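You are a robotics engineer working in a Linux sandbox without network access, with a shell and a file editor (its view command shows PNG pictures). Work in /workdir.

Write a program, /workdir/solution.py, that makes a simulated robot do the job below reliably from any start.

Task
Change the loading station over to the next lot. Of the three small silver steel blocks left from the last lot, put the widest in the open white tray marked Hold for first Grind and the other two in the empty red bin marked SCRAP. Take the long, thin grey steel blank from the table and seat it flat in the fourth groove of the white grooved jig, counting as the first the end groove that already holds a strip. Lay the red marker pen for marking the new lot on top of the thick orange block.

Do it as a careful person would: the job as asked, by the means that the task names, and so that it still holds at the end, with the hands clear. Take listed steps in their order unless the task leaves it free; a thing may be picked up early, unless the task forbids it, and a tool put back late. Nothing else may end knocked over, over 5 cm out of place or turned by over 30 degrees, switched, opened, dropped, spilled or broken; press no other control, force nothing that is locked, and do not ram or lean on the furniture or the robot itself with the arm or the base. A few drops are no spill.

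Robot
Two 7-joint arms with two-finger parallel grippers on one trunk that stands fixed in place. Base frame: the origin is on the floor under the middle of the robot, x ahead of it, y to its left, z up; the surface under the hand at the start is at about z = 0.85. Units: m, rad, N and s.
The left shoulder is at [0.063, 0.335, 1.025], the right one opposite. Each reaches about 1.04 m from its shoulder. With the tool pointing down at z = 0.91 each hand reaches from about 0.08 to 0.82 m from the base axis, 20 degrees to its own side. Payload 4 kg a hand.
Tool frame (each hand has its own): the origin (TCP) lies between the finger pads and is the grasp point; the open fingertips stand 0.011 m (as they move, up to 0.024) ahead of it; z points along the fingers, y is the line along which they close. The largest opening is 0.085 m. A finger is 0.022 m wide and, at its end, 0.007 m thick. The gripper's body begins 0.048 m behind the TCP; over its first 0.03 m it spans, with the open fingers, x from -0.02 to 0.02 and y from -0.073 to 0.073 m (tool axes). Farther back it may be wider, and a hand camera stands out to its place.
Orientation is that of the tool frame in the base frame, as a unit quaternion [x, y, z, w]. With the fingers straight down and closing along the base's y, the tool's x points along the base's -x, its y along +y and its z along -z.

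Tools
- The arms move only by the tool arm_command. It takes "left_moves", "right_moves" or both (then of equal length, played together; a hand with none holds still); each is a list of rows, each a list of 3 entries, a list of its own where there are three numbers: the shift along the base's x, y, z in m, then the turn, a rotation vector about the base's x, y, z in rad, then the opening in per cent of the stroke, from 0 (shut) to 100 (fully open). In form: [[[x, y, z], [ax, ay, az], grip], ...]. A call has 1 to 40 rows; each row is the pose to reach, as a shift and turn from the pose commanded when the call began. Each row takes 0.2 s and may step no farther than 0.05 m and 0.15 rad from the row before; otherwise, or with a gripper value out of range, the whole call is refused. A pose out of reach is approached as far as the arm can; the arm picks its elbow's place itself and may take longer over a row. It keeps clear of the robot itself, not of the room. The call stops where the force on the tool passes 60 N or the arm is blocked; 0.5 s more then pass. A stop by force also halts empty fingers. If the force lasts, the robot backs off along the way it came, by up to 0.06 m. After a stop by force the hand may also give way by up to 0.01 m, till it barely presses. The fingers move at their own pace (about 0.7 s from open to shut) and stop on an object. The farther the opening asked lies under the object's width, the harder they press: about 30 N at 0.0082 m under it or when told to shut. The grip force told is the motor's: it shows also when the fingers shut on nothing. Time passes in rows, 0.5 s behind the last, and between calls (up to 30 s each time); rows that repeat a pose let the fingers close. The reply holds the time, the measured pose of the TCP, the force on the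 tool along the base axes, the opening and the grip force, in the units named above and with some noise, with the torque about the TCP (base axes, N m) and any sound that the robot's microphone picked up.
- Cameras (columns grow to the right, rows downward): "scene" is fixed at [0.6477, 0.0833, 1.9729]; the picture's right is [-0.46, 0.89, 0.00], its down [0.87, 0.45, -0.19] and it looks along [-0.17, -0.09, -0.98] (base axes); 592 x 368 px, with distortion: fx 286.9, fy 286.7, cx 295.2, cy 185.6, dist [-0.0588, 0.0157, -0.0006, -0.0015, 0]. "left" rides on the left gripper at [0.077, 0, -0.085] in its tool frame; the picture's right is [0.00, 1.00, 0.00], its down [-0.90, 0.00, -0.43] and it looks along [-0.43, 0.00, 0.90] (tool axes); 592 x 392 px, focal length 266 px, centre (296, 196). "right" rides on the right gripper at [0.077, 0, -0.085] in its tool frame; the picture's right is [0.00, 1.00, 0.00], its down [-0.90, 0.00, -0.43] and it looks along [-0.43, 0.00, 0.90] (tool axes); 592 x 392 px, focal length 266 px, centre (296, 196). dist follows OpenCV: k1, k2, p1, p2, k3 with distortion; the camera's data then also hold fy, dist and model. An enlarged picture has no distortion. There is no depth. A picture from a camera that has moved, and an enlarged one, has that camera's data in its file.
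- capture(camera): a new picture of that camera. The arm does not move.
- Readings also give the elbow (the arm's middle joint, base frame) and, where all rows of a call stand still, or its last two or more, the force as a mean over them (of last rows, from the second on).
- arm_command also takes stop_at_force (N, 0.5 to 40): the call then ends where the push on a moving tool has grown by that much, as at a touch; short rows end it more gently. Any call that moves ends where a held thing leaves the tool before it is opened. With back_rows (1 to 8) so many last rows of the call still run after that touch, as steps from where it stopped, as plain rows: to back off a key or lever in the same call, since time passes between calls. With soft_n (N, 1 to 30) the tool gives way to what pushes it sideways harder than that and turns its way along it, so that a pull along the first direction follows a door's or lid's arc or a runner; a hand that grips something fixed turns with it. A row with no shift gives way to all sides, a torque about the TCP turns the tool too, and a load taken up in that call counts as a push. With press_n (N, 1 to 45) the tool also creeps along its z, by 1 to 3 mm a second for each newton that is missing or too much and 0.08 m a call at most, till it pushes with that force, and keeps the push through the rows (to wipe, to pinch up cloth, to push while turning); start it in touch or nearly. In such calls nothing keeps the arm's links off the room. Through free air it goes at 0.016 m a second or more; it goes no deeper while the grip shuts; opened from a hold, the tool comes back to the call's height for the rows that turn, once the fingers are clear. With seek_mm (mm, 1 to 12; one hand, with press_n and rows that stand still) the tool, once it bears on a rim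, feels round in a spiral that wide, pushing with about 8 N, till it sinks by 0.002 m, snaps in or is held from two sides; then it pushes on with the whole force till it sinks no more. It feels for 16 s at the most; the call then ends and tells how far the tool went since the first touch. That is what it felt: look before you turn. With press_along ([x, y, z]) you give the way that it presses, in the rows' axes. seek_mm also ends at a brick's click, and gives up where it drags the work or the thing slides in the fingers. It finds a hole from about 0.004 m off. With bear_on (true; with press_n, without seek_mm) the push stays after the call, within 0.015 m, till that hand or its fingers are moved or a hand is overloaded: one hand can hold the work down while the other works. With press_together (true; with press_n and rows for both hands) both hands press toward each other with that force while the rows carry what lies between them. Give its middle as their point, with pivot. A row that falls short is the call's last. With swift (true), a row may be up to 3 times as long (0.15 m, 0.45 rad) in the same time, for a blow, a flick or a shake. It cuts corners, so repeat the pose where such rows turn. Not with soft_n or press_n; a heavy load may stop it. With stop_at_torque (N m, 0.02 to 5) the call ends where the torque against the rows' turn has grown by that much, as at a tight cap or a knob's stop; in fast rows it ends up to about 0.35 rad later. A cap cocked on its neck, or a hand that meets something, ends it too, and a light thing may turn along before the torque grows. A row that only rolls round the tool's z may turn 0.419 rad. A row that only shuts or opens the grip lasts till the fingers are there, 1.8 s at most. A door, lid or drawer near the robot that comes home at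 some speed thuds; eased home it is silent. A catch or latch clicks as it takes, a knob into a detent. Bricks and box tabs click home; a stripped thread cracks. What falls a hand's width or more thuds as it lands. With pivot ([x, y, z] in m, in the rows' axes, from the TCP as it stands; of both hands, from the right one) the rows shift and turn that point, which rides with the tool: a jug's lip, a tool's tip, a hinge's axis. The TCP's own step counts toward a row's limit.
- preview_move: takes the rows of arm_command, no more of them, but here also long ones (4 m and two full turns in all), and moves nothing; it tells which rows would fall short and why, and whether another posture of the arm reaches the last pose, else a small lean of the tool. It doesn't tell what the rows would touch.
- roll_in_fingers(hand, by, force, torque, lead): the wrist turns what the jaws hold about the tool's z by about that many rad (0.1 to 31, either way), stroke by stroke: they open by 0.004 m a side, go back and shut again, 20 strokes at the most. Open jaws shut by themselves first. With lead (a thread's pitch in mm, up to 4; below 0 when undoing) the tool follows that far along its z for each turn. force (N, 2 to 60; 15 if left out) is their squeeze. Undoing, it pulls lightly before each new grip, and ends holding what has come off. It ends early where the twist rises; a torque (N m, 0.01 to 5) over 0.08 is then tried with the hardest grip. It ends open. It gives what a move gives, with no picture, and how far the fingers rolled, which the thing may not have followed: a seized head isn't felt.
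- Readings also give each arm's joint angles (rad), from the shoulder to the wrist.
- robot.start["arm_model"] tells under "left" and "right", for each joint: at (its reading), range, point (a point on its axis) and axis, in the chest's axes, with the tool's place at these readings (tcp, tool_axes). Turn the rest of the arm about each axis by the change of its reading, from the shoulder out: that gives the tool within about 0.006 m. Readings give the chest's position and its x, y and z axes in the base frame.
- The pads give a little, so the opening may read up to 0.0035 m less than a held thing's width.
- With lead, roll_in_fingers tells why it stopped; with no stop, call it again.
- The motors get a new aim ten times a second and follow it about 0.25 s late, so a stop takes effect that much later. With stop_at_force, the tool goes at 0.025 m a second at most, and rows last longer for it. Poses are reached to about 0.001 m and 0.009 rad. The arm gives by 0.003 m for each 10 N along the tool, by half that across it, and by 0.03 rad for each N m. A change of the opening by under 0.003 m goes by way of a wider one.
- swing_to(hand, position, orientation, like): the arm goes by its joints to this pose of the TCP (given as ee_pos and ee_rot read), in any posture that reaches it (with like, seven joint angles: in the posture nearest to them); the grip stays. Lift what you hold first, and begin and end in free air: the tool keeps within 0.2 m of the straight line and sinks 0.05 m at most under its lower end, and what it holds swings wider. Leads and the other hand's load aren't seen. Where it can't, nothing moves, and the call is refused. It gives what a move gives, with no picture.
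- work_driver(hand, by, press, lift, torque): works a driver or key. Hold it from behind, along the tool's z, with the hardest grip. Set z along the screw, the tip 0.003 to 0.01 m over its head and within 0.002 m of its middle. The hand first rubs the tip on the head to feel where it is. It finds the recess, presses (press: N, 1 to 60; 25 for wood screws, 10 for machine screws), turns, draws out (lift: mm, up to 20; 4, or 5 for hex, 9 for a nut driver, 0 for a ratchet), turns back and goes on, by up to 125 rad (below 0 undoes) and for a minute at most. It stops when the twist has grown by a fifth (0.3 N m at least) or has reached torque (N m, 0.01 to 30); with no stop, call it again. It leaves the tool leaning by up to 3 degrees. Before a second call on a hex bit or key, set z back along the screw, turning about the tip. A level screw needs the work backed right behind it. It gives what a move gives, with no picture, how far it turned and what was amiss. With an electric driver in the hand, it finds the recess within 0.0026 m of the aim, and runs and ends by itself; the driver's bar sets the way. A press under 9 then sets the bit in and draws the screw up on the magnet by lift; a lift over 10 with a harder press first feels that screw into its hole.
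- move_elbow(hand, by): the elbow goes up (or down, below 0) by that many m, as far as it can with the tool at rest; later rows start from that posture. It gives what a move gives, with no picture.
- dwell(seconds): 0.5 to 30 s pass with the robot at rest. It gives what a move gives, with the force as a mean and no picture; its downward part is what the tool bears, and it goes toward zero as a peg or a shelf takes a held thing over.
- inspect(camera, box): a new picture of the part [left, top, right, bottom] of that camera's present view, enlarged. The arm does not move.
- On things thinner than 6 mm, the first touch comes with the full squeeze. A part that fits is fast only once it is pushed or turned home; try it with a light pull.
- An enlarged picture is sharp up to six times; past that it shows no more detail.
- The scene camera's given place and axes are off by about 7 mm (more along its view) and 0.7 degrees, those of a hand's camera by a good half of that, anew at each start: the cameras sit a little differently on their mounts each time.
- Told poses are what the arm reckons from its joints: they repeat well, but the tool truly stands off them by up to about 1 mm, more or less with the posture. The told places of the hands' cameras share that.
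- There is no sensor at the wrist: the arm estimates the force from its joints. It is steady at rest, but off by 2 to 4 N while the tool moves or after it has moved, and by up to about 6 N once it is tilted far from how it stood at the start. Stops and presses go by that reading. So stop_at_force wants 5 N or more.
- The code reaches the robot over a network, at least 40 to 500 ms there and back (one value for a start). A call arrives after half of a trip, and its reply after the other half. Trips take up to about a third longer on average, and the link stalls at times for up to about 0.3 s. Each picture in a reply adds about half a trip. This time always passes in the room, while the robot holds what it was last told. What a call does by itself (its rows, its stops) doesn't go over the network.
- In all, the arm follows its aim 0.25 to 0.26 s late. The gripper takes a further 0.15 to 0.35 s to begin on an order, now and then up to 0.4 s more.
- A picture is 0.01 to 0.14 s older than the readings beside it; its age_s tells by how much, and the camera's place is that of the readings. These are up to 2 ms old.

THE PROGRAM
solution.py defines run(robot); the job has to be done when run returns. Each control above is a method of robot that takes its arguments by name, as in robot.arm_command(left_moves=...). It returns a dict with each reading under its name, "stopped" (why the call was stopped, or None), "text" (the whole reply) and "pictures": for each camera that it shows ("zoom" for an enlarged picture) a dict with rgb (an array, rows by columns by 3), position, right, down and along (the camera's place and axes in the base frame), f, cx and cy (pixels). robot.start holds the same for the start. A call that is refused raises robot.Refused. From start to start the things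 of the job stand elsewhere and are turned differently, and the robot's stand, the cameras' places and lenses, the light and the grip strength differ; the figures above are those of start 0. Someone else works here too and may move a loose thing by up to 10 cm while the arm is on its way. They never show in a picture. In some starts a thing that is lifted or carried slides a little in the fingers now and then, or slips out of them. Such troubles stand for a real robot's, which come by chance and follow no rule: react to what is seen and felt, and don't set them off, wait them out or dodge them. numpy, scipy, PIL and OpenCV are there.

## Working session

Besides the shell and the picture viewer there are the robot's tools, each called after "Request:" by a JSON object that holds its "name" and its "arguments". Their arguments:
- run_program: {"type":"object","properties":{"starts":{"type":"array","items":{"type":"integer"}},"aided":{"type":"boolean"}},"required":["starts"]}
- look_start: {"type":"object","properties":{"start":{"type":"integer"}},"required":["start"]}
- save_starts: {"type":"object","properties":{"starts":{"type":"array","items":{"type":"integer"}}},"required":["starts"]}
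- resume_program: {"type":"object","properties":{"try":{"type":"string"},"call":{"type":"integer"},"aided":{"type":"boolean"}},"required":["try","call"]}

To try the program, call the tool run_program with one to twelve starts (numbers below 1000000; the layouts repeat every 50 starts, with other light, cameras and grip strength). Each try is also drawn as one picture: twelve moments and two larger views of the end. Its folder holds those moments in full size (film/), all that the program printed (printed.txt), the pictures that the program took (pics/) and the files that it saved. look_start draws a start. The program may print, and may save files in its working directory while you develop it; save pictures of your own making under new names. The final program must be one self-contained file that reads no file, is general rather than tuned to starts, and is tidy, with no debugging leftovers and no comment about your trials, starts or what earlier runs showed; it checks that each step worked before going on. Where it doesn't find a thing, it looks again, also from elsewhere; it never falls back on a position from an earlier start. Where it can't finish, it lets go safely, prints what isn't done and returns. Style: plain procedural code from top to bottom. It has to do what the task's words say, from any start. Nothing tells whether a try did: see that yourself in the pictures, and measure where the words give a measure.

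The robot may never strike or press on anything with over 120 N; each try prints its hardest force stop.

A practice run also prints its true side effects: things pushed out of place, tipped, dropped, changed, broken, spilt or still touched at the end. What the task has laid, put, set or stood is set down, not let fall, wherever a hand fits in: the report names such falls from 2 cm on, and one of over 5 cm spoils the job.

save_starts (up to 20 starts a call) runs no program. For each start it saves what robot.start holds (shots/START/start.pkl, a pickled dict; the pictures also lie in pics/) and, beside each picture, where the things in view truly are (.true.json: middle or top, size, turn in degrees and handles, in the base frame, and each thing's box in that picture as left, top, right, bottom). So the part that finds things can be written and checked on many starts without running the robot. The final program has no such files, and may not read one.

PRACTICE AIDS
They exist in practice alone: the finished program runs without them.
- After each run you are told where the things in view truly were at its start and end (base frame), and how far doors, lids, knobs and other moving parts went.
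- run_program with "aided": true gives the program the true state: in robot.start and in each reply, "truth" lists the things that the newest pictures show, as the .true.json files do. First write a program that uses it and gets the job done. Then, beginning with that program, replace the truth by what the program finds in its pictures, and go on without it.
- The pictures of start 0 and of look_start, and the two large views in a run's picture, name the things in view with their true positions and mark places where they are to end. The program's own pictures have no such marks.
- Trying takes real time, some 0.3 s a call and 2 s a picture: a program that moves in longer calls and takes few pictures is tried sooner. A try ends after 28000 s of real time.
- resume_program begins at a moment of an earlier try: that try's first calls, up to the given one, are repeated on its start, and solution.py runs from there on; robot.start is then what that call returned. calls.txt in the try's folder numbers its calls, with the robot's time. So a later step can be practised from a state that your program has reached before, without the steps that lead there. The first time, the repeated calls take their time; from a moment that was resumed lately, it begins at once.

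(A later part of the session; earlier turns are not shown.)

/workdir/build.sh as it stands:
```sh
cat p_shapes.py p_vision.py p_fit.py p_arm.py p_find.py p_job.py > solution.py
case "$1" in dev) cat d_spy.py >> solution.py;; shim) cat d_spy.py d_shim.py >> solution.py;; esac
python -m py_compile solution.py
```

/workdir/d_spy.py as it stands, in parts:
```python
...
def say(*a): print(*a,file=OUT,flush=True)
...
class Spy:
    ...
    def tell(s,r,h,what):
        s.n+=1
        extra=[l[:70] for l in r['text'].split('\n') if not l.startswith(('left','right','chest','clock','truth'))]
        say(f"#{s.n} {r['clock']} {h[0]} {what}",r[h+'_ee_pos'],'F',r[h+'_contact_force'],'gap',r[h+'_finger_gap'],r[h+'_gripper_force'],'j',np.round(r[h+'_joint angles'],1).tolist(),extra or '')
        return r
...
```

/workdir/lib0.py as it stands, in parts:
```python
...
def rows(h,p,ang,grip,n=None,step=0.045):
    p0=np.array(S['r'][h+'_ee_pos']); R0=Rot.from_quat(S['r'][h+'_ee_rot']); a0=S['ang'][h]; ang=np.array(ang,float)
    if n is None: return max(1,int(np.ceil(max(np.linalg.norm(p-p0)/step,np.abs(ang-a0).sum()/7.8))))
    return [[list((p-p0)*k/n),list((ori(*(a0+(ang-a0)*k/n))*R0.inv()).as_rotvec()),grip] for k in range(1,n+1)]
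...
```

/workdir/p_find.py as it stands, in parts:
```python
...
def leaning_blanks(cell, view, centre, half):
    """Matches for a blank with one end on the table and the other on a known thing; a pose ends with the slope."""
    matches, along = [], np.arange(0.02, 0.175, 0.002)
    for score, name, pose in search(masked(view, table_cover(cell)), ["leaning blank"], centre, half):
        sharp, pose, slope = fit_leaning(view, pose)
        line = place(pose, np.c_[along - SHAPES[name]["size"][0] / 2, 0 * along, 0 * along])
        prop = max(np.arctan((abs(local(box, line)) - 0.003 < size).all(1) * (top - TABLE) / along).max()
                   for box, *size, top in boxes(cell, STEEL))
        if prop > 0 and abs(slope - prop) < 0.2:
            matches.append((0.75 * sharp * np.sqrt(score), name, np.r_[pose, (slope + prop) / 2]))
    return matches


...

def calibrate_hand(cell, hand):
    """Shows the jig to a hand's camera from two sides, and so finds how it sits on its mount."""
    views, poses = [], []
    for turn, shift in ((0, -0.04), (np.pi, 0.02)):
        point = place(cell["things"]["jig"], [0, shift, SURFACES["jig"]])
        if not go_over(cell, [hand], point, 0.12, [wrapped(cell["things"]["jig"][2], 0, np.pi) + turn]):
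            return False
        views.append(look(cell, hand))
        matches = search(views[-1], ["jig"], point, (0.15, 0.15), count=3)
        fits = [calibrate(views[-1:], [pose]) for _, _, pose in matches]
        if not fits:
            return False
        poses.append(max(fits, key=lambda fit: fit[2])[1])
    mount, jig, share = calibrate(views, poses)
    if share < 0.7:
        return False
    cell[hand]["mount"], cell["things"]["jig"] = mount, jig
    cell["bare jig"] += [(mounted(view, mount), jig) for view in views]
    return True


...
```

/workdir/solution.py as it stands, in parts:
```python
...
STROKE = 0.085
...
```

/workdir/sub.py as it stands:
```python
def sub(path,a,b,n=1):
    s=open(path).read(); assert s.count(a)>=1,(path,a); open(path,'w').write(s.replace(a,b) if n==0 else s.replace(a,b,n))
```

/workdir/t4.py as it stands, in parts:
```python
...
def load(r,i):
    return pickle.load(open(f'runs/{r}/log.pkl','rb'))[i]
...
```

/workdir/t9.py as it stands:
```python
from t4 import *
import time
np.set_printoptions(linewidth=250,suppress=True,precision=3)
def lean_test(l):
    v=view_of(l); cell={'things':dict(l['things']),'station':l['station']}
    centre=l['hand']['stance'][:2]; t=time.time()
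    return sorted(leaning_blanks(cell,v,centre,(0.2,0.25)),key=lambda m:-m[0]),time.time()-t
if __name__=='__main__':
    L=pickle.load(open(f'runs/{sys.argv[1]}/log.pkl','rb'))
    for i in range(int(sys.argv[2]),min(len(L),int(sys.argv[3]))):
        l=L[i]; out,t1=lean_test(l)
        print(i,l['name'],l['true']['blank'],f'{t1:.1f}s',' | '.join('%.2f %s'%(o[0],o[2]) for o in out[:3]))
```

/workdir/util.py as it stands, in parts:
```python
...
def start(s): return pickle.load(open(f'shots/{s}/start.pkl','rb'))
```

```bash
cd /workdir && python - <<'E'
from sub import sub
sub('p_find.py','''        if prop > 0 and abs(slope - prop) < 0.2:
            matches.append((0.75 * sharp * np.sqrt(score), name, np.r_[pose, (slope + prop) / 2]))''','''        if 0 < prop < 0.72 and abs(slope - prop) < 0.2:
            matches.append((0.8 * sharp * score, name, np.r_[pose, (slope + prop) / 2]))''')
E
./build.sh; python t9.py 031_start19 24 54 | cut -c1-22,70-220 | grep "0\.[2-9][0-9] \["
cat > d_drop.py <<'E'

# practice only: opens the fingers somewhere on the way, to exercise the recovery
DROPS={'block 20':2,'block 10':2,'block 5':2,'blank':3,'marker':2}
RNG=[None]
_ac=Spy.arm_command
def arm_command(s,**k):
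    h='left' if 'left_moves' in k else 'right'; rows=k[h+'_moves']; cell=J['cell']; load=cell[h]['load']
    if RNG[0] is None: RNG[0]=np.random.default_rng(int(abs(s.start['left_ee_pos'][0])*1e4+s.start['pictures']['left']['rgb'].sum()))
    callers=[sys._getframe(i).f_code.co_name for i in (2,3,4)]
    if load and callers==['move','travel','bring'] and DROPS.get(load['name'],0)>0:
        DROPS[load['name']]-=1
        n=int(RNG[0].integers(max(len(rows)//5,1),len(rows)+1)); g=rows[0][2]
        cut=[r if i<n-1 else [r[0],r[1],min(100*(cell[h]['gap']+0.012)/STROKE,100)] for i,r in enumerate((rows+rows[-1:]*3)[:n+3])][:40]
        r=s.tell(s.r.arm_command(**{h+'_moves':cut}),h,f"INJECT DROP {load['name']} row {n}/{len(rows)}")
        return s.tell(s.r.arm_command(**{h+'_moves':[[[0,0,0],[0,0,0],g]]*2}),h,'reclose')
    return s.tell(s.r.arm_command(**k),h,f"{'/'.join(callers)} {len(rows)}r g{rows[-1][2]:.0f}")
Spy.arm_command=arm_command
_ds=do_step
def do_step(cell,names,*a):
    r=_ds(cell,names,*a); say('   STEP',names,'TROUBLE '+r if r else 'done'); return r
_take=take
def take(cell,hands,name,pose,surface):
    t=TRUE.get(name.replace('leaning ',''))
    say('   TAKE',name,surface,pose.round(3),'true',None if t is None else t.round(3)); return _take(cell,hands,name,pose,surface)
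E
cat > rep.sh <<'E'
for d in runs/$1*; do echo "== $d $(grep -c '^#' $d/say.txt) calls"; grep "TROUBLE\|TAKE\|INJECT\|HELD\|CAL.*False\|put_aside\b.*None${2:+\|MOVED}" $d/say.txt | grep -v still_there | sed 's/ F \[.*//; s/  */ /g' | cut -c1-150; done
E
./build.sh dev; cat d_drop.py >> solution.py; echo 'STEPS=[STEPS[3]]; DROPS["blank"]=4' >> solution.py; python -c "import solution"
```

```text
26 look_closely:['jig'   ] 4.3s 0.27 [ 0.414 -0.093 -0.404  0.579] | 0.10 [ 0.339 -0.256  0.065  0.311] | 0.09 [ 0.429 -0.069  0.009  0.682]
27 find:['blank'] [  0.1s 0.48 [ 0.362 -0.08   6.13   0.361] | 0.21 [ 0.435 -0.092  6.078  0.706]
29 find:['blank'] [  0.2s 0.49 [ 0.362 -0.08   6.132  0.341] | 0.18 [ 0.435 -0.095  6.06   0.806]
30 find:['blank'] [  0.2s 0.27 [ 0.431 -0.02   3.536  0.611] | 0.26 [ 0.577 -0.018  5.902  0.574]
32 find:['blank'] [  0.0s 0.54 [ 0.366 -0.083  6.111  0.346]
41 find:['blank'] [  0.1s 0.43 [ 0.361 -0.078  6.132  0.309] | 0.22 [ 0.416 -0.089  6.099  0.605]
42 look_closely:['blan9.   ] 2.8s 0.59 [ 0.361 -0.079  6.13   0.331] | 0.26 [ 0.427 -0.09   6.126  0.594] | 0.09 [ 0.38  -0.175  4.787  0.389]
43 look_closely:['blan9.   ] 2.8s 0.65 [ 0.363 -0.08   6.127  0.341]
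45 find:['blank'] [  0.1s 0.55 [ 0.362 -0.078  6.123  0.381]
```

Request:
{"name": "run_program", "arguments": {"starts": [19,21,22,23], "aided": true}}

```text
start 19: the program ran to its end; ended at 110 s after 44 calls; force stops 0; side effects: none; picture: runs/032_start19/film.png
truly, at the start (base frame, m): gauge block middle [0.328, -0.125, 0.854], turned 166.0 degrees; scrap bin middle [0.66, -0.311, 0.907], turned 0.0 degrees; gauge block middle [0.303, -0.226, 0.854], turned -5.0 degrees; gauge block middle [0.601, 0.09, 0.854], turned -138.0 degrees; parts tray middle [0.774, 0.182, 0.876], turned -90.0 degrees; steel blank middle [0.276, 0.049, 0.851], turned -75.0 degrees; fourth jig groove top [0.486, -0.236, 0.9], turned -90.0 degrees; marker pen middle [0.435, 0.147, 0.859], turned 84.0 degrees; stop block middle [0.509, -0.059, 0.875], turned -90.0 degrees; ground strip middle [0.486, -0.129, 0.902], turned 0.0 degrees; loading jig middle [0.486, -0.255, 0.878], turned -90.0 degrees
truly, at the end (base frame, m): gauge block middle [0.328, -0.125, 0.854], turned 166.0 degrees; scrap bin middle [0.66, -0.311, 0.907], turned 0.0 degrees; gauge block middle [0.303, -0.226, 0.854], turned -5.0 degrees; gauge block middle [0.601, 0.09, 0.854], turned -138.0 degrees; parts tray middle [0.774, 0.182, 0.876], turned -90.0 degrees; steel blank middle [0.488, -0.236, 0.902], turned -180.0 degrees; fourth jig groove top [0.486, -0.236, 0.9], turned -90.0 degrees; marker pen middle [0.435, 0.147, 0.859], turned 84.0 degrees; stop block middle [0.509, -0.059, 0.875], turned -90.0 degrees; plastic guide middle [0.42, -0.645, 0.86], turned -92.0 degrees; plastic spacer middle [0.406, -0.584, 0.862], turned -94.0 degrees; plastic spacer middle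 [0.416, -0.592, 0.86], turned -91.0 degrees; plastic spacer middle [0.407, -0.584, 0.86], turned -91.0 degrees; plastic spacer middle [0.415, -0.577, 0.86], turned -91.0 degrees; plastic spacer middle [0.418, -0.569, 0.862], turned -94.0 degrees; acrylic frame middle [0.418, -0.712, 0.854], turned -92.0 degrees
truly, parts that move: line two start button slides from 0 (shut) to 4 (open) mm: -0 at the start, -0 to -0 on the way, -0 at the end; line two direction switch turns from -45 (shut) to 45 (open) degrees: 0 at the start, 0 to 0 on the way, 0 at the end; line one start button slides from 0 (shut) to 4 (open) mm: -0 at the start, -0 to -0 on the way, -0 at the end

start 21: the program ran to its end; ended at 134 s after 48 calls; force stops 0; side effects: none; picture: runs/032_start21/film.png
truly, at the start (base frame, m): gauge block middle [0.355, -0.253, 0.854], turned 23.0 degrees; scrap bin middle [0.66, -0.311, 0.907], turned 0.0 degrees; gauge block middle [0.347, -0.37, 0.854], turned -27.0 degrees; gauge block middle [0.606, 0.081, 0.854], turned -40.0 degrees; parts tray middle [0.774, 0.182, 0.876], turned -90.0 degrees; steel blank middle [0.296, -0.096, 0.851], turned -123.0 degrees; fourth jig groove top [0.486, -0.236, 0.9], turned -90.0 degrees; marker pen middle [0.37, 0.117, 0.859], turned 103.0 degrees; stop block middle [0.476, -0.038, 0.875], turned 95.0 degrees; loading jig middle [0.486, -0.256, 0.878], turned -90.0 degrees; ground strip middle [0.486, -0.13, 0.902], turned 0.0 degrees; plastic guide middle [0.42, -0.543, 0.86], turned -91.0 degrees; plastic spacer middle [0.407, -0.561, 0.86], turned -91.0 degrees; plastic spacer middle [0.418, -0.569, 0.862], turned -95.0 degrees; plastic spacer middle [0.41, -0.569, 0.86],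 turned -91.0 degrees; plastic spacer middle [0.415, -0.577, 0.86], turned -91.0 degrees
truly, at the end (base frame, m): gauge block middle [0.355, -0.253, 0.854], turned 23.0 degrees; scrap bin middle [0.66, -0.311, 0.907], turned 0.0 degrees; gauge block middle [0.347, -0.37, 0.854], turned -27.0 degrees; gauge block middle [0.606, 0.081, 0.854], turned -40.0 degrees; parts tray middle [0.774, 0.182, 0.876], turned -90.0 degrees; steel blank middle [0.487, -0.236, 0.902], turned -180.0 degrees; fourth jig groove top [0.486, -0.236, 0.9], turned -90.0 degrees; marker pen middle [0.37, 0.117, 0.859], turned 103.0 degrees; stop block middle [0.476, -0.038, 0.875], turned 95.0 degrees; plastic guide middle [0.42, -0.645, 0.86], turned -92.0 degrees; plastic spacer middle [0.406, -0.584, 0.862], turned -95.0 degrees; plastic spacer middle [0.416, -0.592, 0.86], turned -91.0 degrees; plastic spacer middle [0.407, -0.584, 0.86], turned -91.0 degrees; plastic spacer middle [0.415, -0.577, 0.86], turned -91.0 degrees; plastic spacer middle [0.418, -0.569, 0.862], turned -95.0 degrees; acrylic frame middle [0.418, -0.712, 0.854], turned -92.0 degrees
truly, parts that move: line two start button slides from 0 (shut) to 4 (open) mm: -0 at the start, -0 to -0 on the way, -0 at the end; line two direction switch turns from -45 (shut) to 45 (open) degrees: 0 at the start, 0 to 0 on the way, 0 at the end

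start 22: the program ran to its end; ended at 127 s after 48 calls; force stops 0; side effects: none; picture: runs/032_start22/film.png
truly, at the start (base frame, m): gauge block middle [0.339, -0.232, 0.854], turned -108.0 degrees; scrap bin middle [0.71, -0.311, 0.907], turned 0.0 degrees; gauge block middle [0.385, -0.402, 0.854], turned 158.0 degrees; gauge block middle [0.607, 0.145, 0.854], turned -163.0 degrees; parts tray middle [0.824, 0.182, 0.876], turned -90.0 degrees; steel blank middle [0.34, -0.097, 0.851], turned 92.0 degrees; fourth jig groove top [0.536, -0.236, 0.9], turned -90.0 degrees; marker pen middle [0.491, 0.068, 0.859], turned 49.0 degrees; stop block middle [0.559, -0.059, 0.875], turned -90.0 degrees; ground strip middle [0.536, -0.13, 0.902], turned 0.0 degrees; loading jig middle [0.536, -0.256, 0.878], turned -90.0 degrees
truly, at the end (base frame, m): gauge block middle [0.339, -0.232, 0.854], turned -108.0 degrees; scrap bin middle [0.71, -0.311, 0.907], turned 0.0 degrees; gauge block middle [0.385, -0.402, 0.854], turned 158.0 degrees; gauge block middle [0.607, 0.145, 0.854], turned -163.0 degrees; parts tray middle [0.824, 0.182, 0.876], turned -90.0 degrees; steel blank middle [0.537, -0.236, 0.902], turned 180.0 degrees; fourth jig groove top [0.536, -0.236, 0.9], turned -90.0 degrees; marker pen middle [0.491, 0.068, 0.859], turned 49.0 degrees; stop block middle [0.559, -0.059, 0.875], turned -90.0 degrees; plastic guide middle [0.47, -0.645, 0.86], turned -92.0 degrees; plastic spacer middle [0.456, -0.584, 0.862], turned -95.0 degrees; plastic spacer middle [0.457, -0.584, 0.86], turned -91.0 degrees; plastic spacer middle [0.466, -0.592, 0.86], turned -91.0 degrees; plastic spacer middle [0.465, -0.577, 0.86], turned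 -91.0 degrees; acrylic frame middle [0.468, -0.712, 0.854], turned -92.0 degrees; plastic spacer middle [0.46, -0.569, 0.86], turned -91.0 degrees

start 23: the program ran to its end; ended at 124 s after 48 calls; force stops 0; side effects: none; picture: runs/032_start23/film.png
truly, at the start (base frame, m): gauge block middle [0.287, -0.204, 0.854], turned -30.0 degrees; scrap bin middle [0.66, -0.311, 0.907], turned 0.0 degrees; gauge block middle [0.317, -0.364, 0.854], turned 128.0 degrees; gauge block middle [0.596, 0.108, 0.854], turned -42.0 degrees; parts tray middle [0.74, 0.183, 0.876], turned -96.0 degrees; steel blank middle [0.431, 0.025, 0.851], turned 179.0 degrees; fourth jig groove top [0.486, -0.236, 0.9], turned -90.0 degrees; marker pen middle [0.333, 0.099, 0.859], turned -179.0 degrees; stop block middle [0.509, -0.059, 0.875], turned -90.0 degrees; loading jig middle [0.486, -0.256, 0.878], turned -90.0 degrees; ground strip middle [0.486, -0.13, 0.902], turned 0.0 degrees; plastic guide middle [0.42, -0.543, 0.86], turned -91.0 degrees; plastic spacer middle [0.407, -0.561, 0.86], turned -91.0 degrees; plastic spacer middle [0.418, -0.569, 0.862], turned -95.0 degrees; plastic spacer middle [0.41, -0.569, 0.86], turned -91.0 degrees; plastic spacer middle [0.415, -0.577, 0.86], turned -91.0 degrees
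truly, at the end (base frame, m): gauge block middle [0.287, -0.204, 0.854], turned -30.0 degrees; scrap bin middle [0.66, -0.311, 0.907], turned 0.0 degrees; gauge block middle [0.317, -0.364, 0.854], turned 128.0 degrees; gauge block middle [0.596, 0.108, 0.854], turned -42.0 degrees; parts tray middle [0.74, 0.183, 0.876], turned -96.0 degrees; steel blank middle [0.487, -0.236, 0.902], turned -180.0 degrees; fourth jig groove top [0.486, -0.236, 0.9], turned -90.0 degrees; marker pen middle [0.333, 0.099, 0.859], turned -179.0 degrees; stop block middle [0.509, -0.059, 0.875], turned -90.0 degrees; plastic guide middle [0.42, -0.645, 0.86], turned -92.0 degrees; plastic spacer middle [0.406, -0.584, 0.862], turned -95.0 degrees; plastic spacer middle [0.416, -0.592, 0.86], turned -91.0 degrees; plastic spacer middle [0.407, -0.584, 0.86], turned -91.0 degrees; plastic spacer middle [0.415, -0.577, 0.86], turned -91.0 degrees; plastic spacer middle [0.418, -0.569, 0.862], turned -95.0 degrees; acrylic frame middle [0.418, -0.712, 0.854], turned -92.0 degrees
```

```bash
cd /workdir && sed -i 's/for i in (2,3,4)/for i in (3,4,5)/' d_drop.py && ./build.sh dev; cat d_drop.py >> solution.py; echo 'STEPS=[STEPS[3]]; DROPS["blank"]=4' >> solution.py; python -c "import solution"
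```

```text
(no output)
```

Request:
{"name": "run_program", "arguments": {"starts": [69,71,72,73], "aided": true}}

```text
start 69: the program ran to its end; ended at 891 s after 164 calls; force stops 0; side effects: orange block was pushed out of place; picture: runs/033_start69/film.png
truly, at the start (base frame, m): gauge block middle [0.328, -0.125, 0.854], turned 166.0 degrees; scrap bin middle [0.66, -0.311, 0.907], turned 0.0 degrees; gauge block middle [0.303, -0.226, 0.854], turned -5.0 degrees; gauge block middle [0.601, 0.09, 0.854], turned -138.0 degrees; parts tray middle [0.774, 0.182, 0.876], turned -90.0 degrees; steel blank middle [0.276, 0.049, 0.851], turned -75.0 degrees; fourth jig groove top [0.486, -0.236, 0.9], turned -90.0 degrees; marker pen middle [0.435, 0.147, 0.859], turned 84.0 degrees; stop block middle [0.509, -0.059, 0.875], turned -90.0 degrees; loading jig middle [0.486, -0.255, 0.878], turned -90.0 degrees; ground strip middle [0.486, -0.129, 0.902], turned 0.0 degrees; plastic guide middle [0.42, -0.543, 0.86], turned -91.0 degrees; plastic spacer middle [0.408, -0.561, 0.86], turned -91.0 degrees; plastic spacer middle [0.418, -0.569, 0.862], turned -94.0 degrees; plastic spacer middle [0.41, -0.569, 0.86], turned -91.0 degrees; plastic spacer middle [0.415, -0.577, 0.86], turned -91.0 degrees
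truly, at the end (base frame, m): gauge block middle [0.324, -0.123, 0.854], turned 168.0 degrees; scrap bin middle [0.66, -0.311, 0.907], turned 0.0 degrees; gauge block middle [0.303, -0.226, 0.854], turned -5.0 degrees; gauge block middle [0.601, 0.09, 0.854], turned -138.0 degrees; parts tray middle [0.774, 0.182, 0.876], turned -90.0 degrees; steel blank middle [0.317, -0.128, 0.859], turned -58.0 degrees; fourth jig groove top [0.486, -0.236, 0.9], turned -90.0 degrees; marker pen middle [0.435, 0.147, 0.859], turned 84.0 degrees; stop block middle [0.518, 0.004, 0.875], turned -91.0 degrees; plastic guide middle [0.42, -0.645, 0.86], turned -92.0 degrees; plastic spacer middle [0.406, -0.584, 0.862], turned -94.0 degrees; plastic spacer middle [0.416, -0.592, 0.86], turned -91.0 degrees; plastic spacer middle [0.407, -0.584, 0.86], turned -91.0 degrees; plastic spacer middle [0.415, -0.577, 0.86], turned -91.0 degrees; plastic spacer middle [0.418, -0.569, 0.862], turned -94.0 degrees; acrylic frame middle [0.418, -0.712, 0.854], turned -92.0 degrees
truly, parts that move: line two start button slides from 0 (shut) to 4 (open) mm: -0 at the start, -0 to -0 on the way, -0 at the end; line two direction switch turns from -45 (shut) to 45 (open) degrees: 0 at the start, 0 to 0 on the way, 0 at the end; line one start button slides from 0 (shut) to 4 (open) mm: -0 at the start, -0 to -0 on the way, -0 at the end
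Not done: seat the blank in the fourth groove (found no blank).

start 71: the program ran to its end; ended at 630 s after 161 calls; force stops 0; side effects: none; picture: runs/033_start71/film.png
truly, at the start (base frame, m): gauge block middle [0.355, -0.253, 0.854], turned 23.0 degrees; scrap bin middle [0.66, -0.311, 0.907], turned 0.0 degrees; gauge block middle [0.347, -0.37, 0.854], turned -27.0 degrees; gauge block middle [0.606, 0.081, 0.854], turned -40.0 degrees; parts tray middle [0.774, 0.182, 0.876], turned -90.0 degrees; steel blank middle [0.296, -0.096, 0.851], turned -123.0 degrees; fourth jig groove top [0.486, -0.236, 0.9], turned -90.0 degrees; marker pen middle [0.37, 0.117, 0.859], turned 103.0 degrees; stop block middle [0.476, -0.038, 0.875], turned 95.0 degrees; loading jig middle [0.486, -0.256, 0.878], turned -90.0 degrees; ground strip middle [0.486, -0.13, 0.902], turned 0.0 degrees; plastic guide middle [0.42, -0.543, 0.86], turned -91.0 degrees; plastic spacer middle [0.407, -0.561, 0.86], turned -91.0 degrees; plastic spacer middle [0.418, -0.569, 0.862], turned -95.0 degrees; plastic spacer middle [0.41, -0.569, 0.86], turned -91.0 degrees; plastic spacer middle [0.415, -0.577, 0.86], turned -91.0 degrees
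truly, at the end (base frame, m): gauge block middle [0.355, -0.253, 0.854], turned 23.0 degrees; scrap bin middle [0.66, -0.311, 0.907], turned 0.0 degrees; gauge block middle [0.347, -0.37, 0.854], turned -27.0 degrees; gauge block middle [0.606, 0.081, 0.854], turned -40.0 degrees; parts tray middle [0.717, 0.261, 0.876], turned -89.0 degrees; steel blank middle [0.421, -0.209, 0.907], turned -165.0 degrees; fourth jig groove top [0.486, -0.236, 0.9], turned -90.0 degrees; marker pen middle [0.37, 0.117, 0.859], turned 103.0 degrees; stop block middle [0.476, -0.038, 0.875], turned 95.0 degrees; plastic guide middle [0.42, -0.645, 0.86], turned -92.0 degrees; plastic spacer middle [0.406, -0.584, 0.862], turned -95.0 degrees; plastic spacer middle [0.416, -0.592, 0.86], turned -91.0 degrees; plastic spacer middle [0.407, -0.584, 0.86], turned -91.0 degrees; plastic spacer middle [0.415, -0.577, 0.86], turned -91.0 degrees; plastic spacer middle [0.418, -0.569, 0.862], turned -95.0 degrees; acrylic frame middle [0.418, -0.712, 0.854], turned -92.0 degrees
truly, parts that move: line two start button slides from 0 (shut) to 4 (open) mm: -0 at the start, -0 to -0 on the way, -0 at the end; line two direction switch turns from -45 (shut) to 45 (open) degrees: 0 at the start, 0 to 0 on the way, 0 at the end
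Not done: seat the blank in the fourth groove (found no jig).

start 72: the program ran to its end; ended at 610 s after 180 calls; force stops 0; side effects: none; picture: runs/033_start72/film.png
truly, at the start (base frame, m): gauge block middle [0.339, -0.232, 0.854], turned -108.0 degrees; scrap bin middle [0.71, -0.311, 0.907], turned 0.0 degrees; gauge block middle [0.385, -0.402, 0.854], turned 158.0 degrees; gauge block middle [0.607, 0.145, 0.854], turned -163.0 degrees; parts tray middle [0.824, 0.182, 0.876], turned -90.0 degrees; steel blank middle [0.34, -0.097, 0.851], turned 92.0 degrees; fourth jig groove top [0.536, -0.236, 0.9], turned -90.0 degrees; marker pen middle [0.491, 0.068, 0.859], turned 49.0 degrees; stop block middle [0.559, -0.059, 0.875], turned -90.0 degrees; ground strip middle [0.536, -0.13, 0.902], turned 0.0 degrees; loading jig middle [0.536, -0.256, 0.878], turned -90.0 degrees
truly, at the end (base frame, m): scrap bin middle [0.71, -0.311, 0.907], turned 0.0 degrees; gauge block middle [0.385, -0.402, 0.854], turned 158.0 degrees; gauge block middle [0.607, 0.145, 0.854], turned -163.0 degrees; parts tray middle [0.824, 0.182, 0.876], turned -90.0 degrees; steel blank middle [0.533, -0.214, 0.907], turned -101.0 degrees; fourth jig groove top [0.536, -0.236, 0.9], turned -90.0 degrees; marker pen middle [0.491, 0.068, 0.859], turned 49.0 degrees; stop block middle [0.559, -0.059, 0.875], turned -90.0 degrees; plastic guide middle [0.47, -0.645, 0.86], turned -92.0 degrees; plastic spacer middle [0.456, -0.584, 0.862], turned -95.0 degrees; plastic spacer middle [0.457, -0.584, 0.86], turned -91.0 degrees; plastic spacer middle [0.466, -0.592, 0.86], turned -91.0 degrees; plastic spacer middle [0.465, -0.577, 0.86], turned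 -91.0 degrees; plastic spacer middle [0.46, -0.569, 0.86], turned -91.0 degrees; plastic spacer middle [0.468, -0.569, 0.862], turned -95.0 degrees; acrylic frame middle [0.468, -0.712, 0.854], turned -92.0 degrees
truly, parts that move: line two start button slides from 0 (shut) to 4 (open) mm: -0 at the start, -0 to -0 on the way, -0 at the end; line two direction switch turns from -45 (shut) to 45 (open) degrees: 0 at the start, 0 to 0 on the way, 0 at the end
Not done: seat the blank in the fourth groove (found no jig).

start 73: the program ran to its end; ended at 783 s after 149 calls; force stops 0; side effects: none; picture: runs/033_start73/film.png
truly, at the start (base frame, m): gauge block middle [0.287, -0.204, 0.854], turned -30.0 degrees; scrap bin middle [0.66, -0.311, 0.907], turned 0.0 degrees; gauge block middle [0.317, -0.364, 0.854], turned 128.0 degrees; gauge block middle [0.596, 0.108, 0.854], turned -42.0 degrees; parts tray middle [0.74, 0.183, 0.876], turned -96.0 degrees; steel blank middle [0.431, 0.025, 0.851], turned 179.0 degrees; fourth jig groove top [0.486, -0.236, 0.9], turned -90.0 degrees; marker pen middle [0.333, 0.099, 0.859], turned -179.0 degrees; stop block middle [0.509, -0.059, 0.875], turned -90.0 degrees; loading jig middle [0.486, -0.256, 0.878], turned -90.0 degrees; ground strip middle [0.486, -0.13, 0.902], turned 0.0 degrees; plastic guide middle [0.42, -0.543, 0.86], turned -91.0 degrees; plastic spacer middle [0.407, -0.561, 0.86], turned -91.0 degrees; plastic spacer middle [0.418, -0.569, 0.862], turned -95.0 degrees; plastic spacer middle [0.41, -0.569, 0.86], turned -91.0 degrees; plastic spacer middle [0.415, -0.577, 0.86], turned -91.0 degrees
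truly, at the end (base frame, m): gauge block middle [0.287, -0.204, 0.854], turned -30.0 degrees; scrap bin middle [0.66, -0.311, 0.907], turned 0.0 degrees; gauge block middle [0.317, -0.364, 0.854], turned 128.0 degrees; gauge block middle [0.596, 0.108, 0.854], turned -42.0 degrees; parts tray middle [0.74, 0.183, 0.876], turned -96.0 degrees; steel blank middle [0.397, -0.272, 0.907], turned -1.0 degrees; fourth jig groove top [0.486, -0.24, 0.9], turned -90.0 degrees; marker pen middle [0.333, 0.099, 0.859], turned -179.0 degrees; stop block middle [0.509, -0.059, 0.875], turned -90.0 degrees; plastic guide middle [0.42, -0.645, 0.86], turned -92.0 degrees; plastic spacer middle [0.406, -0.584, 0.862], turned -95.0 degrees; plastic spacer middle [0.416, -0.592, 0.86], turned -91.0 degrees; plastic spacer middle [0.407, -0.584, 0.86], turned -91.0 degrees; plastic spacer middle [0.415, -0.577, 0.86], turned -91.0 degrees; acrylic frame middle [0.418, -0.712, 0.854], turned -92.0 degrees; plastic spacer middle [0.418, -0.569, 0.862], turned -95.0 degrees
truly, parts that move: line two start button slides from 0 (shut) to 4 (open) mm: -0 at the start, -0 to -0 on the way, -0 at the end; line two direction switch turns from -45 (shut) to 45 (open) degrees: 0 at the start, 0 to 0 on the way, 0 at the end
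Not done: seat the blank in the fourth groove (found no blank).
```

```bash
cd /workdir && ./rep.sh 033
```

```text
== runs/033_start69 164 calls
 TAKE blank table [0.278 0.05 1.827] true [ 0.276 0.049 -1.309 0.85 0.852 0. ]
#34 108.7 r INJECT DROP blank row 9/18 [0.4111, -0.1237, 0.9598]
 TROUBLE RuntimeError('it slipped out of the fingers')
 TAKE blank table [ 0.362 -0.065 1.617] true [ 0.361 -0.067 -1.518 0.85 0.852 0. ]
#50 176.3 r INJECT DROP blank row 5/16 [0.4122, -0.138, 0.9582]
 TROUBLE RuntimeError('it slipped out of the fingers')
 TAKE blank table [ 0.387 -0.031 2.458] true [ 0.386 -0.031 -0.681 0.85 0.852 0. ]
#67 238.1 r INJECT DROP blank row 6/10 [0.4223, -0.2217, 0.9608]
 TROUBLE RuntimeError('it slipped out of the fingers')
 TAKE blank table [ 0.32 -0.125 2.19 ] true [ 0.318 -0.125 -0.942 0.85 0.869 8. ]
 TROUBLE RuntimeError('a finger came down on something')
 TAKE blank table [ 0.32 -0.126 2.15 ] true [ 0.318 -0.126 -0.995 0.85 0.869 7. ]
 TROUBLE RuntimeError('a finger came down on something')
 TAKE blank table [ 0.319 -0.128 2.132] true [ 0.317 -0.128 -1.012 0.85 0.869 7. ]
 TROUBLE RuntimeError('a finger came down on something')
 STEP ['blank', 'leaning blank'] TROUBLE found no blank
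== runs/033_start71 161 calls
 TAKE blank table [ 0.295 -0.097 0.998] true [ 0.296 -0.096 -2.147 0.85 0.852 0. ]
#36 98.8 r INJECT DROP blank row 8/12 [0.4384, -0.2391, 0.9607]
 TROUBLE RuntimeError('it slipped out of the fingers')
 TAKE blank jig [ 0.4 -0.184 0.416] true [ 0.4 -0.182 -2.74 0.906 0.908 0. ]
#93 460.0 r INJECT DROP blank row 1/4 [0.4506, -0.2555, 0.9619]
 TROUBLE RuntimeError('it slipped out of the fingers')
 STEP ['blank', 'leaning blank'] TROUBLE found no jig
== runs/033_start72 180 calls
 TAKE blank table [ 0.339 -0.096 1.597] true [ 0.34 -0.097 1.606 0.85 0.852 0. ]
#34 114.9 r INJECT DROP blank row 14/16 [0.5013, -0.2523, 0.9625]
 TROUBLE RuntimeError('it slipped out of the fingers')
 TAKE blank jig [ 0.552 -0.202 0.322] true [ 0.48 -0.227 0.314 0.906 0.908 0. ]
#51 186.8 r INJECT DROP blank row 3/4 [0.4848, -0.2528, 0.9622]
 TROUBLE RuntimeError('it slipped out of the fingers')
 TAKE leaning blank table [ 0.387 -0.247 -0.008 0.398] true [ 0.38 -0.248 0. 0.85 0.917 22. ]
 RESULT put_aside None
 TROUBLE RuntimeError('the hand cannot get at its place')
 TAKE blank table [ 0.352 -0.004 1.553] true [ 0.353 -0.005 -1.588 0.85 0.852 0. ]
#95 357.8 r INJECT DROP blank row 15/16 [0.5017, -0.2527, 0.9626]
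 TROUBLE RuntimeError('it slipped out of the fingers')
 TAKE blank jig [ 0.55 -0.237 -0.1 ] true [ 0.498 -0.232 -0.087 0.906 0.908 0. ]
#112 424.0 r INJECT DROP blank row 15/28 [0.5241, -0.2475, 0.9681]
 TROUBLE RuntimeError('it slipped out of the fingers')
 STEP ['blank', 'leaning blank'] TROUBLE found no jig
== runs/033_start73 149 calls
 TAKE blank table [0.43 0.023 3.124] true [0.431 0.025 3.124 0.85 0.852 0. ]
#34 107.8 r INJECT DROP blank row 4/10 [0.4336, -0.1443, 0.9591]
 TROUBLE RuntimeError('it slipped out of the fingers')
 TAKE blank orange block [ 0.445 -0.051 0.047] true [ 0.446 -0.051 -3.107 0.9 0.902 0. ]
#50 171.3 r INJECT DROP blank row 23/28 [0.4517, -0.247, 0.9773]
 TROUBLE RuntimeError('it slipped out of the fingers')
 TAKE blank jig [ 0.505 -0.208 0.422] true [ 0.454 -0.23 0.419 0.906 0.908 0. ]
 TROUBLE RuntimeError('the right hand did not get through: out of reach')
#70 235.4 r INJECT DROP blank row 4/4 [0.4317, -0.2593, 0.9575]
 TROUBLE RuntimeError('it slipped out of the fingers')
 STEP ['blank', 'leaning blank'] TROUBLE found no blank
```

```bash
cd /workdir && for f in runs/0[0-2]*/say.txt runs/03[01]*/say.txt; do grep -H "held thing left" $f | sed 's/ F \[.*gap/ gap/; s/ j \[[^]]*\]//' | cut -c1-170; done; echo; sed -n '/TAKE blank table \[ 0.387/,/INJECT/p' runs/033_start69/say.txt | cut -c1-200; grep -n MOVED runs/033_start69/say.txt
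```

```text
runs/009_start0/say.txt:121.6 right 15 rows g 0 -> [0.335, -0.004, 0.8927] gap 0.0 22.1 stopped in row 2 (right hand): the held thing left the tool; the commanded pose is
runs/009_start1/say.txt:31.4 left 17 rows g 0 -> [0.2692, 0.45, 1.114] gap 0.0 25.3 stopped in row 17 (left hand): the held thing left the tool; the commanded pose is now
runs/009_start3/say.txt:72.3 right 17 rows g 0 -> [0.2446, 0.0787, 0.9014] gap 0.0 33.6 stopped in row 3 (right hand): the held thing left the tool; the commanded pose is
runs/010_start0/say.txt:38.0 right 3 rows g 0 -> [0.3285, -0.0049, 0.8791] gap 0.0 23.7 stopped in row 3 (right hand): the held thing left the tool; the commanded pose is
runs/010_start0/say.txt:49.5 right 3 rows g 0 -> [0.3207, -0.0075, 0.8794] gap 0.0 24.0 stopped in row 3 (right hand): the held thing left the tool; the commanded pose is
runs/011_start0/say.txt:52.0 right 3 rows g 9 -> [0.3335, -0.0033, 0.8824] gap 0.0072 0.2 stopped in row 3 (right hand): the held thing left the tool; the commanded pose 
runs/011_start0/say.txt:71.8 right 3 rows g 0 -> [0.3351, -0.005, 0.8838] gap 0.0 23.9 stopped in row 3 (right hand): the held thing left the tool; the commanded pose is 
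runs/012_start0/say.txt:16.2 right 3 rows g 0 -> [0.3364, -0.2878, 0.8861] gap 0.0 21.4 stopped in row 3 (right hand): the held thing left the tool; the commanded pose is
runs/012_start0/say.txt:24.4 right 3 rows g 0 -> [0.3359, -0.2885, 0.8844] gap 0.0 23.8 stopped in row 3 (right hand): the held thing left the tool; the commanded pose is
runs/012_start0/say.txt:84.4 right 3 rows g 0 -> [0.3402, -0.095, 0.8815] gap 0.0 22.1 stopped in row 3 (right hand): the held thing left the tool; the commanded pose is 
runs/012_start0/say.txt:93.5 right 3 rows g 0 -> [0.3162, -0.0091, 0.8814] gap 0.0 23.8 stopped in row 3 (right hand): the held thing left the tool; the commanded pose is
runs/012_start0/say.txt:102.9 right 3 rows g 0 -> [0.3158, -0.0086, 0.8821] gap 0.0 24.0 stopped in row 3 (right hand): the held thing left the tool; the commanded pose i
runs/013_start0/say.txt:12.9 right 2 rows g 0 -> [0.3332, -0.0021, 0.8878] gap 0.0 23.3 stopped in row 2 (right hand): the held thing left the tool; the commanded pose is
runs/013_start0/say.txt:20.2 right 2 rows g 0 -> [0.3327, -0.0022, 0.8895] gap 0.0 24.0 stopped in row 2 (right hand): the held thing left the tool; the commanded pose is
runs/013_start0/say.txt:27.2 right 2 rows g 0 -> [0.3327, -0.0023, 0.8864] gap 0.0 24.3 stopped in row 2 (right hand): the held thing left the tool; the commanded pose is
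runs/013_start0/say.txt:33.9 right 2 rows g 0 -> [0.333, -0.0032, 0.8842] gap 0.0 24.8 stopped in row 2 (right hand): the held thing left the tool; the commanded pose is 
runs/013_start0/say.txt:67.3 right 5 rows g 0 -> [0.3344, -0.003, 0.8999] gap 0.0 24.3 stopped in row 1 (right hand): the held thing left the tool; the commanded pose is 
runs/013_start0/say.txt:78.7 right 5 rows g 0 -> [0.3323, -0.0042, 0.8989] gap 0.0 24.2 stopped in row 1 (right hand): the held thing left the tool; the commanded pose is
runs/013_start0/say.txt:116.0 right 7 rows g 0 -> [0.3222, -0.0054, 0.8988] gap 0.0 24.1 stopped in row 7 (right hand): the held thing left the tool; the commanded pose i
runs/013_start0/say.txt:127.3 right 2 rows g 0 -> [0.3176, -0.0073, 0.8907] gap 0.0 24.0 stopped in row 2 (right hand): the held thing left the tool; the commanded pose i
runs/013_start0/say.txt:149.0 right 7 rows g 0 -> [0.3234, -0.0023, 0.8974] gap 0.0 21.7 stopped in row 7 (right hand): the held thing left the tool; the commanded pose i
runs/013_start0/say.txt:161.9 right 4 rows g 0 -> [0.2995, -0.0164, 0.8984] gap 0.0 24.3 stopped in row 1 (right hand): the held thing left the tool; the commanded pose i
runs/013_start4/say.txt:12.7 right 2 rows g 0 -> [0.2722, 0.0548, 0.8863] gap 0.0 33.9 stopped in row 2 (right hand): the held thing left the tool; the commanded pose is 
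runs/013_start4/say.txt:19.7 right 2 rows g 0 -> [0.2731, 0.0555, 0.889] gap 0.0 35.0 stopped in row 2 (right hand): the held thing left the tool; the commanded pose is n
runs/013_start4/say.txt:26.3 right 2 rows g 0 -> [0.272, 0.0542, 0.8872] gap 0.0 35.3 stopped in row 2 (right hand): the held thing left the tool; the commanded pose is n
runs/013_start4/say.txt:33.2 right 2 rows g 0 -> [0.2734, 0.0551, 0.8886] gap 0.0 35.4 stopped in row 2 (right hand): the held thing left the tool; the commanded pose is 
runs/013_start4/say.txt:118.8 right 2 rows g 0 -> [0.2832, 0.0521, 0.8766] gap 0.0 33.0 stopped in row 2 (right hand): the held thing left the tool; the commanded pose is
runs/013_start4/say.txt:161.2 right 2 rows g 0 -> [0.2958, 0.0519, 0.8766] gap 0.0 32.3 stopped in row 2 (right hand): the held thing left the tool; the commanded pose is
runs/013_start4/say.txt:204.2 right 2 rows g 0 -> [0.2851, 0.0547, 0.877] gap 0.0 33.2 stopped in row 2 (right hand): the held thing left the tool; the commanded pose is 
runs/013_start4/say.txt:235.9 right 2 rows g 0 -> [0.2943, 0.0377, 0.8772] gap 0.0 32.8 stopped in row 2 (right hand): the held thing left the tool; the commanded pose is
runs/014_start0/say.txt:27.1 right 12 rows g 0 -> [0.3324, 0.0009, 0.9046] gap 0.0 24.0 stopped in row 10 (right hand): the held thing left the tool; the commanded pose i
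runs/014_start13/say.txt:25.3 right 2 rows g 0 -> [0.2971, 0.1888, 0.8875] gap 0.0 18.4 stopped in row 2 (right hand): the held thing left the tool; the commanded pose is
runs/014_start8/say.txt:135.9 right 2 rows g 8 -> [0.3591, 0.1686, 0.8781] gap 0.0073 0.0 stopped in row 2 (right hand): the held thing left the tool; the commanded pose 
runs/015_start0/say.txt:#88 166.2 r move/travel 14r g8 [0.464, -0.0893, 0.9675] gap 0.0057 0.1 ['stopped in row 11 (right hand): the held thing left the tool']
runs/020_start2/say.txt:#59 181.3 l move/travel/go_over 10r g0 [0.418, 0.173, 1.0538] gap 0.0 24.6 ['heard: thud', 'stopped in row 10 (left hand): the held thing left the
runs/020_start2/say.txt:#194 594.1 r move/travel/set_down 18r g8 [0.3528, 0.0103, 0.9848] gap 0.0056 0.0 ['heard: thud', 'stopped in row 18 (right hand): the held thing l
runs/020_start2/say.txt:#234 746.7 r move/travel/go_over 40r g8 [0.4046, -0.0389, 0.9783] gap 0.0072 0.1 ['stopped in row 14 (right hand): the held thing left the tool; t
runs/020_start5/say.txt:#103 264.0 r move/travel/go_over 19r g8 [0.4831, -0.127, 1.037] gap 0.005 0.1 ['stopped in row 19 (right hand): the held thing left the tool; the 
runs/021_start5/say.txt:#95 224.8 l move/seat_blank/g 4r g8 [0.4536, -0.1539, 0.9627] gap 0.0061 0.0 ['stopped in row 1 (left hand): the held thing left the tool; the com
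runs/027_start51/say.txt:#60 147.6 r move/seat_blank/g 3r g8 [0.5519, -0.1697, 0.961] gap 0.0064 0.0 ['stopped in row 1 (right hand): the held thing left the tool; the co
runs/031_start19/say.txt:#91 220.1 r move/travel/bring 14r g8 [0.4036, -0.1078, 0.9586] gap 0.0057 0.0 ['stopped in row 11 (right hand): the held thing left the tool; the
runs/031_start5/say.txt:#92 209.1 l move/travel/bring 21r g8 [0.4073, 0.1637, 0.9683] gap 0.0058 0.1 ['stopped in row 8 (left hand): the held thing left the tool; the com

   TAKE blank table [ 0.387 -0.031  2.458] true [ 0.386 -0.031 -0.681  0.85   0.852  0.   ]
#59 220.6 r move/travel/pick_up 27r g33 [0.3692, -0.0154, 0.9051] F [0.5, -1.1, 0.7] gap 0.0275 0.0 j [1.4, 0.5, 0.6, 1.8, 0.0, 0.9, -1.6] 
#60 222.0 r take/take/do_step 2r g33 [0.3687, -0.015, 0.9052] F [0.6, -1.9, 0.2] gap 0.0275 0.1 j [1.4, 0.5, 0.6, 1.8, 0.0, 0.9, -1.6] 
#61 223.0 r move/pick_up/take 1r g33 [0.369, -0.0161, 0.9039] F [1.3, -2.4, 0.4] gap 0.0275 0.0 j [1.4, 0.5, 0.6, 1.8, 0.0, 0.9, -1.6] 
#62 227.2 r <genexpr>/lower/pick_up 17r g33 [0.3689, -0.0158, 0.8758] F [-0.3, -0.9, 2.3] gap 0.0275 0.0 j [1.4, 0.6, 0.6, 1.8, 0.0, 0.8, -1.6] ['stopped in row 17 (right hand): the force on the tool 
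#63 228.3 r pick_up/take/take 1r g33 [0.369, -0.0153, 0.8758] F [0.1, -2.6, 4.3] gap 0.0275 0.1 j [1.4, 0.6, 0.6, 1.8, 0.0, 0.8, -1.6] 
#64 230.3 r take/take/do_step 2r g8 [0.369, -0.0148, 0.8765] F [0.3, -2.5, 5.1] gap 0.012 12.0 j [1.4, 0.6, 0.6, 1.8, 0.0, 0.8, -1.6] 
#65 233.5 r move/slide_out/pick_up 12r g8 [0.3082, -0.021, 0.8766] F [0.3, -2.0, 0.3] gap 0.012 12.1 j [1.5, 0.5, 0.6, 1.9, 0.0, 0.8, -1.7] 
#66 235.1 r move/pick_up/take 4r g8 [0.3095, -0.0213, 0.9021] F [0.4, -2.5, 0.1] gap 0.012 12.0 j [1.5, 0.5, 0.6, 1.9, 0.1, 0.9, -1.7] 
#67 238.1 r INJECT DROP blank row 6/10 [0.4223, -0.2217, 0.9608] F [2.5, -1.2, 1.3] gap 0.0235 0.0 j [0.9, 0.1, 0.5, 2.1, 0.1, 0.7, -0.5] 
48:   MOVED block 5 [ 0.328 -0.125  2.897] [ 0.324 -0.122  2.95 ]
49:   MOVED blank [ 0.276  0.049 -1.309] [ 0.361 -0.067 -1.518]
50:   MOVED orange block [ 0.509 -0.059  0.   ] [ 0.518  0.004 -0.017]
77:   MOVED blank [ 0.361 -0.067 -1.518] [ 0.386 -0.031 -0.681]
105:   MOVED blank [ 0.386 -0.031 -0.681] [ 0.318 -0.125 -0.942]
```

```bash
cd /workdir && for r in 69 71 72 73; do echo == $r; grep "PIC" runs/033_start$r/say.txt | awk '{printf "%s:%s:%s ", $3, substr($4,1,1), $5}' | sed "s/look_closely/lc/g; s/\['blank',/B/g; s/\['//g; s/'\]//g; s/calibrate_hand/cal/g"; echo; done
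```

```text
== 69
3:r:wide_views: 4:l:cal: 5:l:cal: 6:r:cal: 7:r:cal: 8:r:lc:bin 9:r:lc:orange 10:r:face_screws: 11:l:lc:tray 12:l:find:B 13:r:lc:B 14:r:lc:jig 15:r:find:B 16:r:lc:B 17:r:lc:jig 18:r:find:B 19:r:lc:B 20:r:lc:jig 21:r:find:B 22:r:lc:B 23:r:find:B 24:r:find:B 25:r:lc:B 26:r:lc:jig 27:r:find:B 28:r:lc:B 29:r:lc:jig 30:r:find:B 31:r:lc:B 32:r:lc:jig 33:r:find:B 34:r:find:B 35:r:find:B 36:r:find:B 37:l:find:B 38:r:find:B 39:l:find:B 40:l:lc:B 41:l:lc:B 42:l:lc:B 43:l:find:B 44:r:find:B 45:r:find:B 46:r:find:B 47:r:find:B 48:r:lc:B 49:r:lc:B 50:l:find:B 51:r:lc:B 52:r:lc:B 53:r:find:B 54:l:find:B 55:l:find:B 
== 71
3:r:wide_views: 4:l:cal: 5:l:cal: 6:r:cal: 7:r:cal: 8:r:lc:bin 9:r:lc:orange 10:r:lc:orange 11:r:face_screws: 12:l:lc:tray 13:l:find:B 14:r:lc:B 15:r:lc:jig 16:r:find:B 17:r:lc:B 18:r:find:B 19:r:lc:B 20:r:find:B 21:r:find:B 22:r:find:B 23:l:find:B 24:r:lc:B 25:l:find:B 26:l:lc:B 27:l:lc:B 28:l:lc:B 29:l:find:B 30:l:lc:B 31:l:lc:B 32:r:find:B 33:r:lc:B 34:r:lc:B 35:r:lc:B 36:r:lc:jig 37:r:find:jig 38:r:lc:jig 39:r:lc:jig 40:r:lc:jig 41:r:find:jig 42:r:lc:jig 43:r:lc:jig 44:r:find:jig 45:r:lc:jig 46:r:find:jig 47:r:lc:jig 48:r:find:jig 49:l:find:jig 50:l:find:jig 51:l:find:jig 52:r:find:jig 53:r:lc:jig 54:r:lc:jig 55:r:lc:jig 56:r:find:jig 57:r:lc:jig 58:r:lc:jig 59:r:find:jig 60:r:lc:jig 61:r:find:jig 62:r:find:jig 63:l:find:jig 64:l:find:jig 65:l:find:jig 
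== 72
3:r:wide_views: 4:l:cal: 5:l:cal: 6:r:cal: 7:r:cal: 8:r:lc:bin 9:r:lc:orange 10:r:face_screws: 11:l:lc:tray 12:l:find:B 13:r:lc:B 14:r:lc:jig 15:r:find:B 16:r:lc:B 17:r:lc:jig 18:r:find:B 19:r:lc:B 20:r:lc:B 21:r:find:B 22:r:lc:B 23:r:lc:jig 24:l:find:B 25:r:lc:B 26:r:lc:jig 27:r:find:B 28:r:lc:B 29:r:lc:jig 30:r:lc:jig 31:r:lc:jig 32:r:find:jig 33:r:lc:jig 34:r:lc:jig 35:r:lc:jig 36:r:find:jig 37:r:lc:jig 38:r:lc:jig 39:r:find:jig 40:r:lc:jig 41:r:find:jig 42:r:lc:jig 43:r:lc:jig 44:r:find:jig 45:l:find:jig 46:l:find:jig 47:l:find:jig 48:r:find:jig 49:r:lc:jig 50:r:find:jig 51:r:lc:jig 52:r:lc:jig 53:r:find:jig 54:r:lc:jig 55:r:find:jig 56:r:find:jig 57:l:find:jig 58:l:find:jig 59:l:find:jig 
== 73
3:r:wide_views: 4:l:cal: 5:l:cal: 6:r:cal: 7:r:cal: 8:r:lc:bin 9:r:lc:orange 10:r:face_screws: 11:l:lc:tray 12:l:find:B 13:r:lc:B 14:r:lc:jig 15:r:find:B 16:r:lc:B 17:r:lc:jig 18:r:find:B 19:r:lc:B 20:r:lc:jig 21:r:lc:jig 22:r:find:B 23:r:lc:B 24:r:find:B 25:r:find:B 26:r:find:B 27:r:find:B 28:l:find:B 29:l:find:B 30:l:lc:B 31:l:lc:B 32:l:lc:B 33:l:find:B 34:r:find:B 35:r:lc:B 36:r:lc:B 37:r:lc:B 38:r:lc:B 39:r:find:B 40:r:find:B 41:r:lc:B 42:r:lc:B 43:r:lc:B 44:r:lc:B 45:r:lc:B 46:r:lc:B 47:r:find:B 48:r:lc:B 49:r:lc:B 50:r:find:B 51:l:find:B 52:l:find:B 53:l:find:B 54:l:lc:B 55:l:lc:B 
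```

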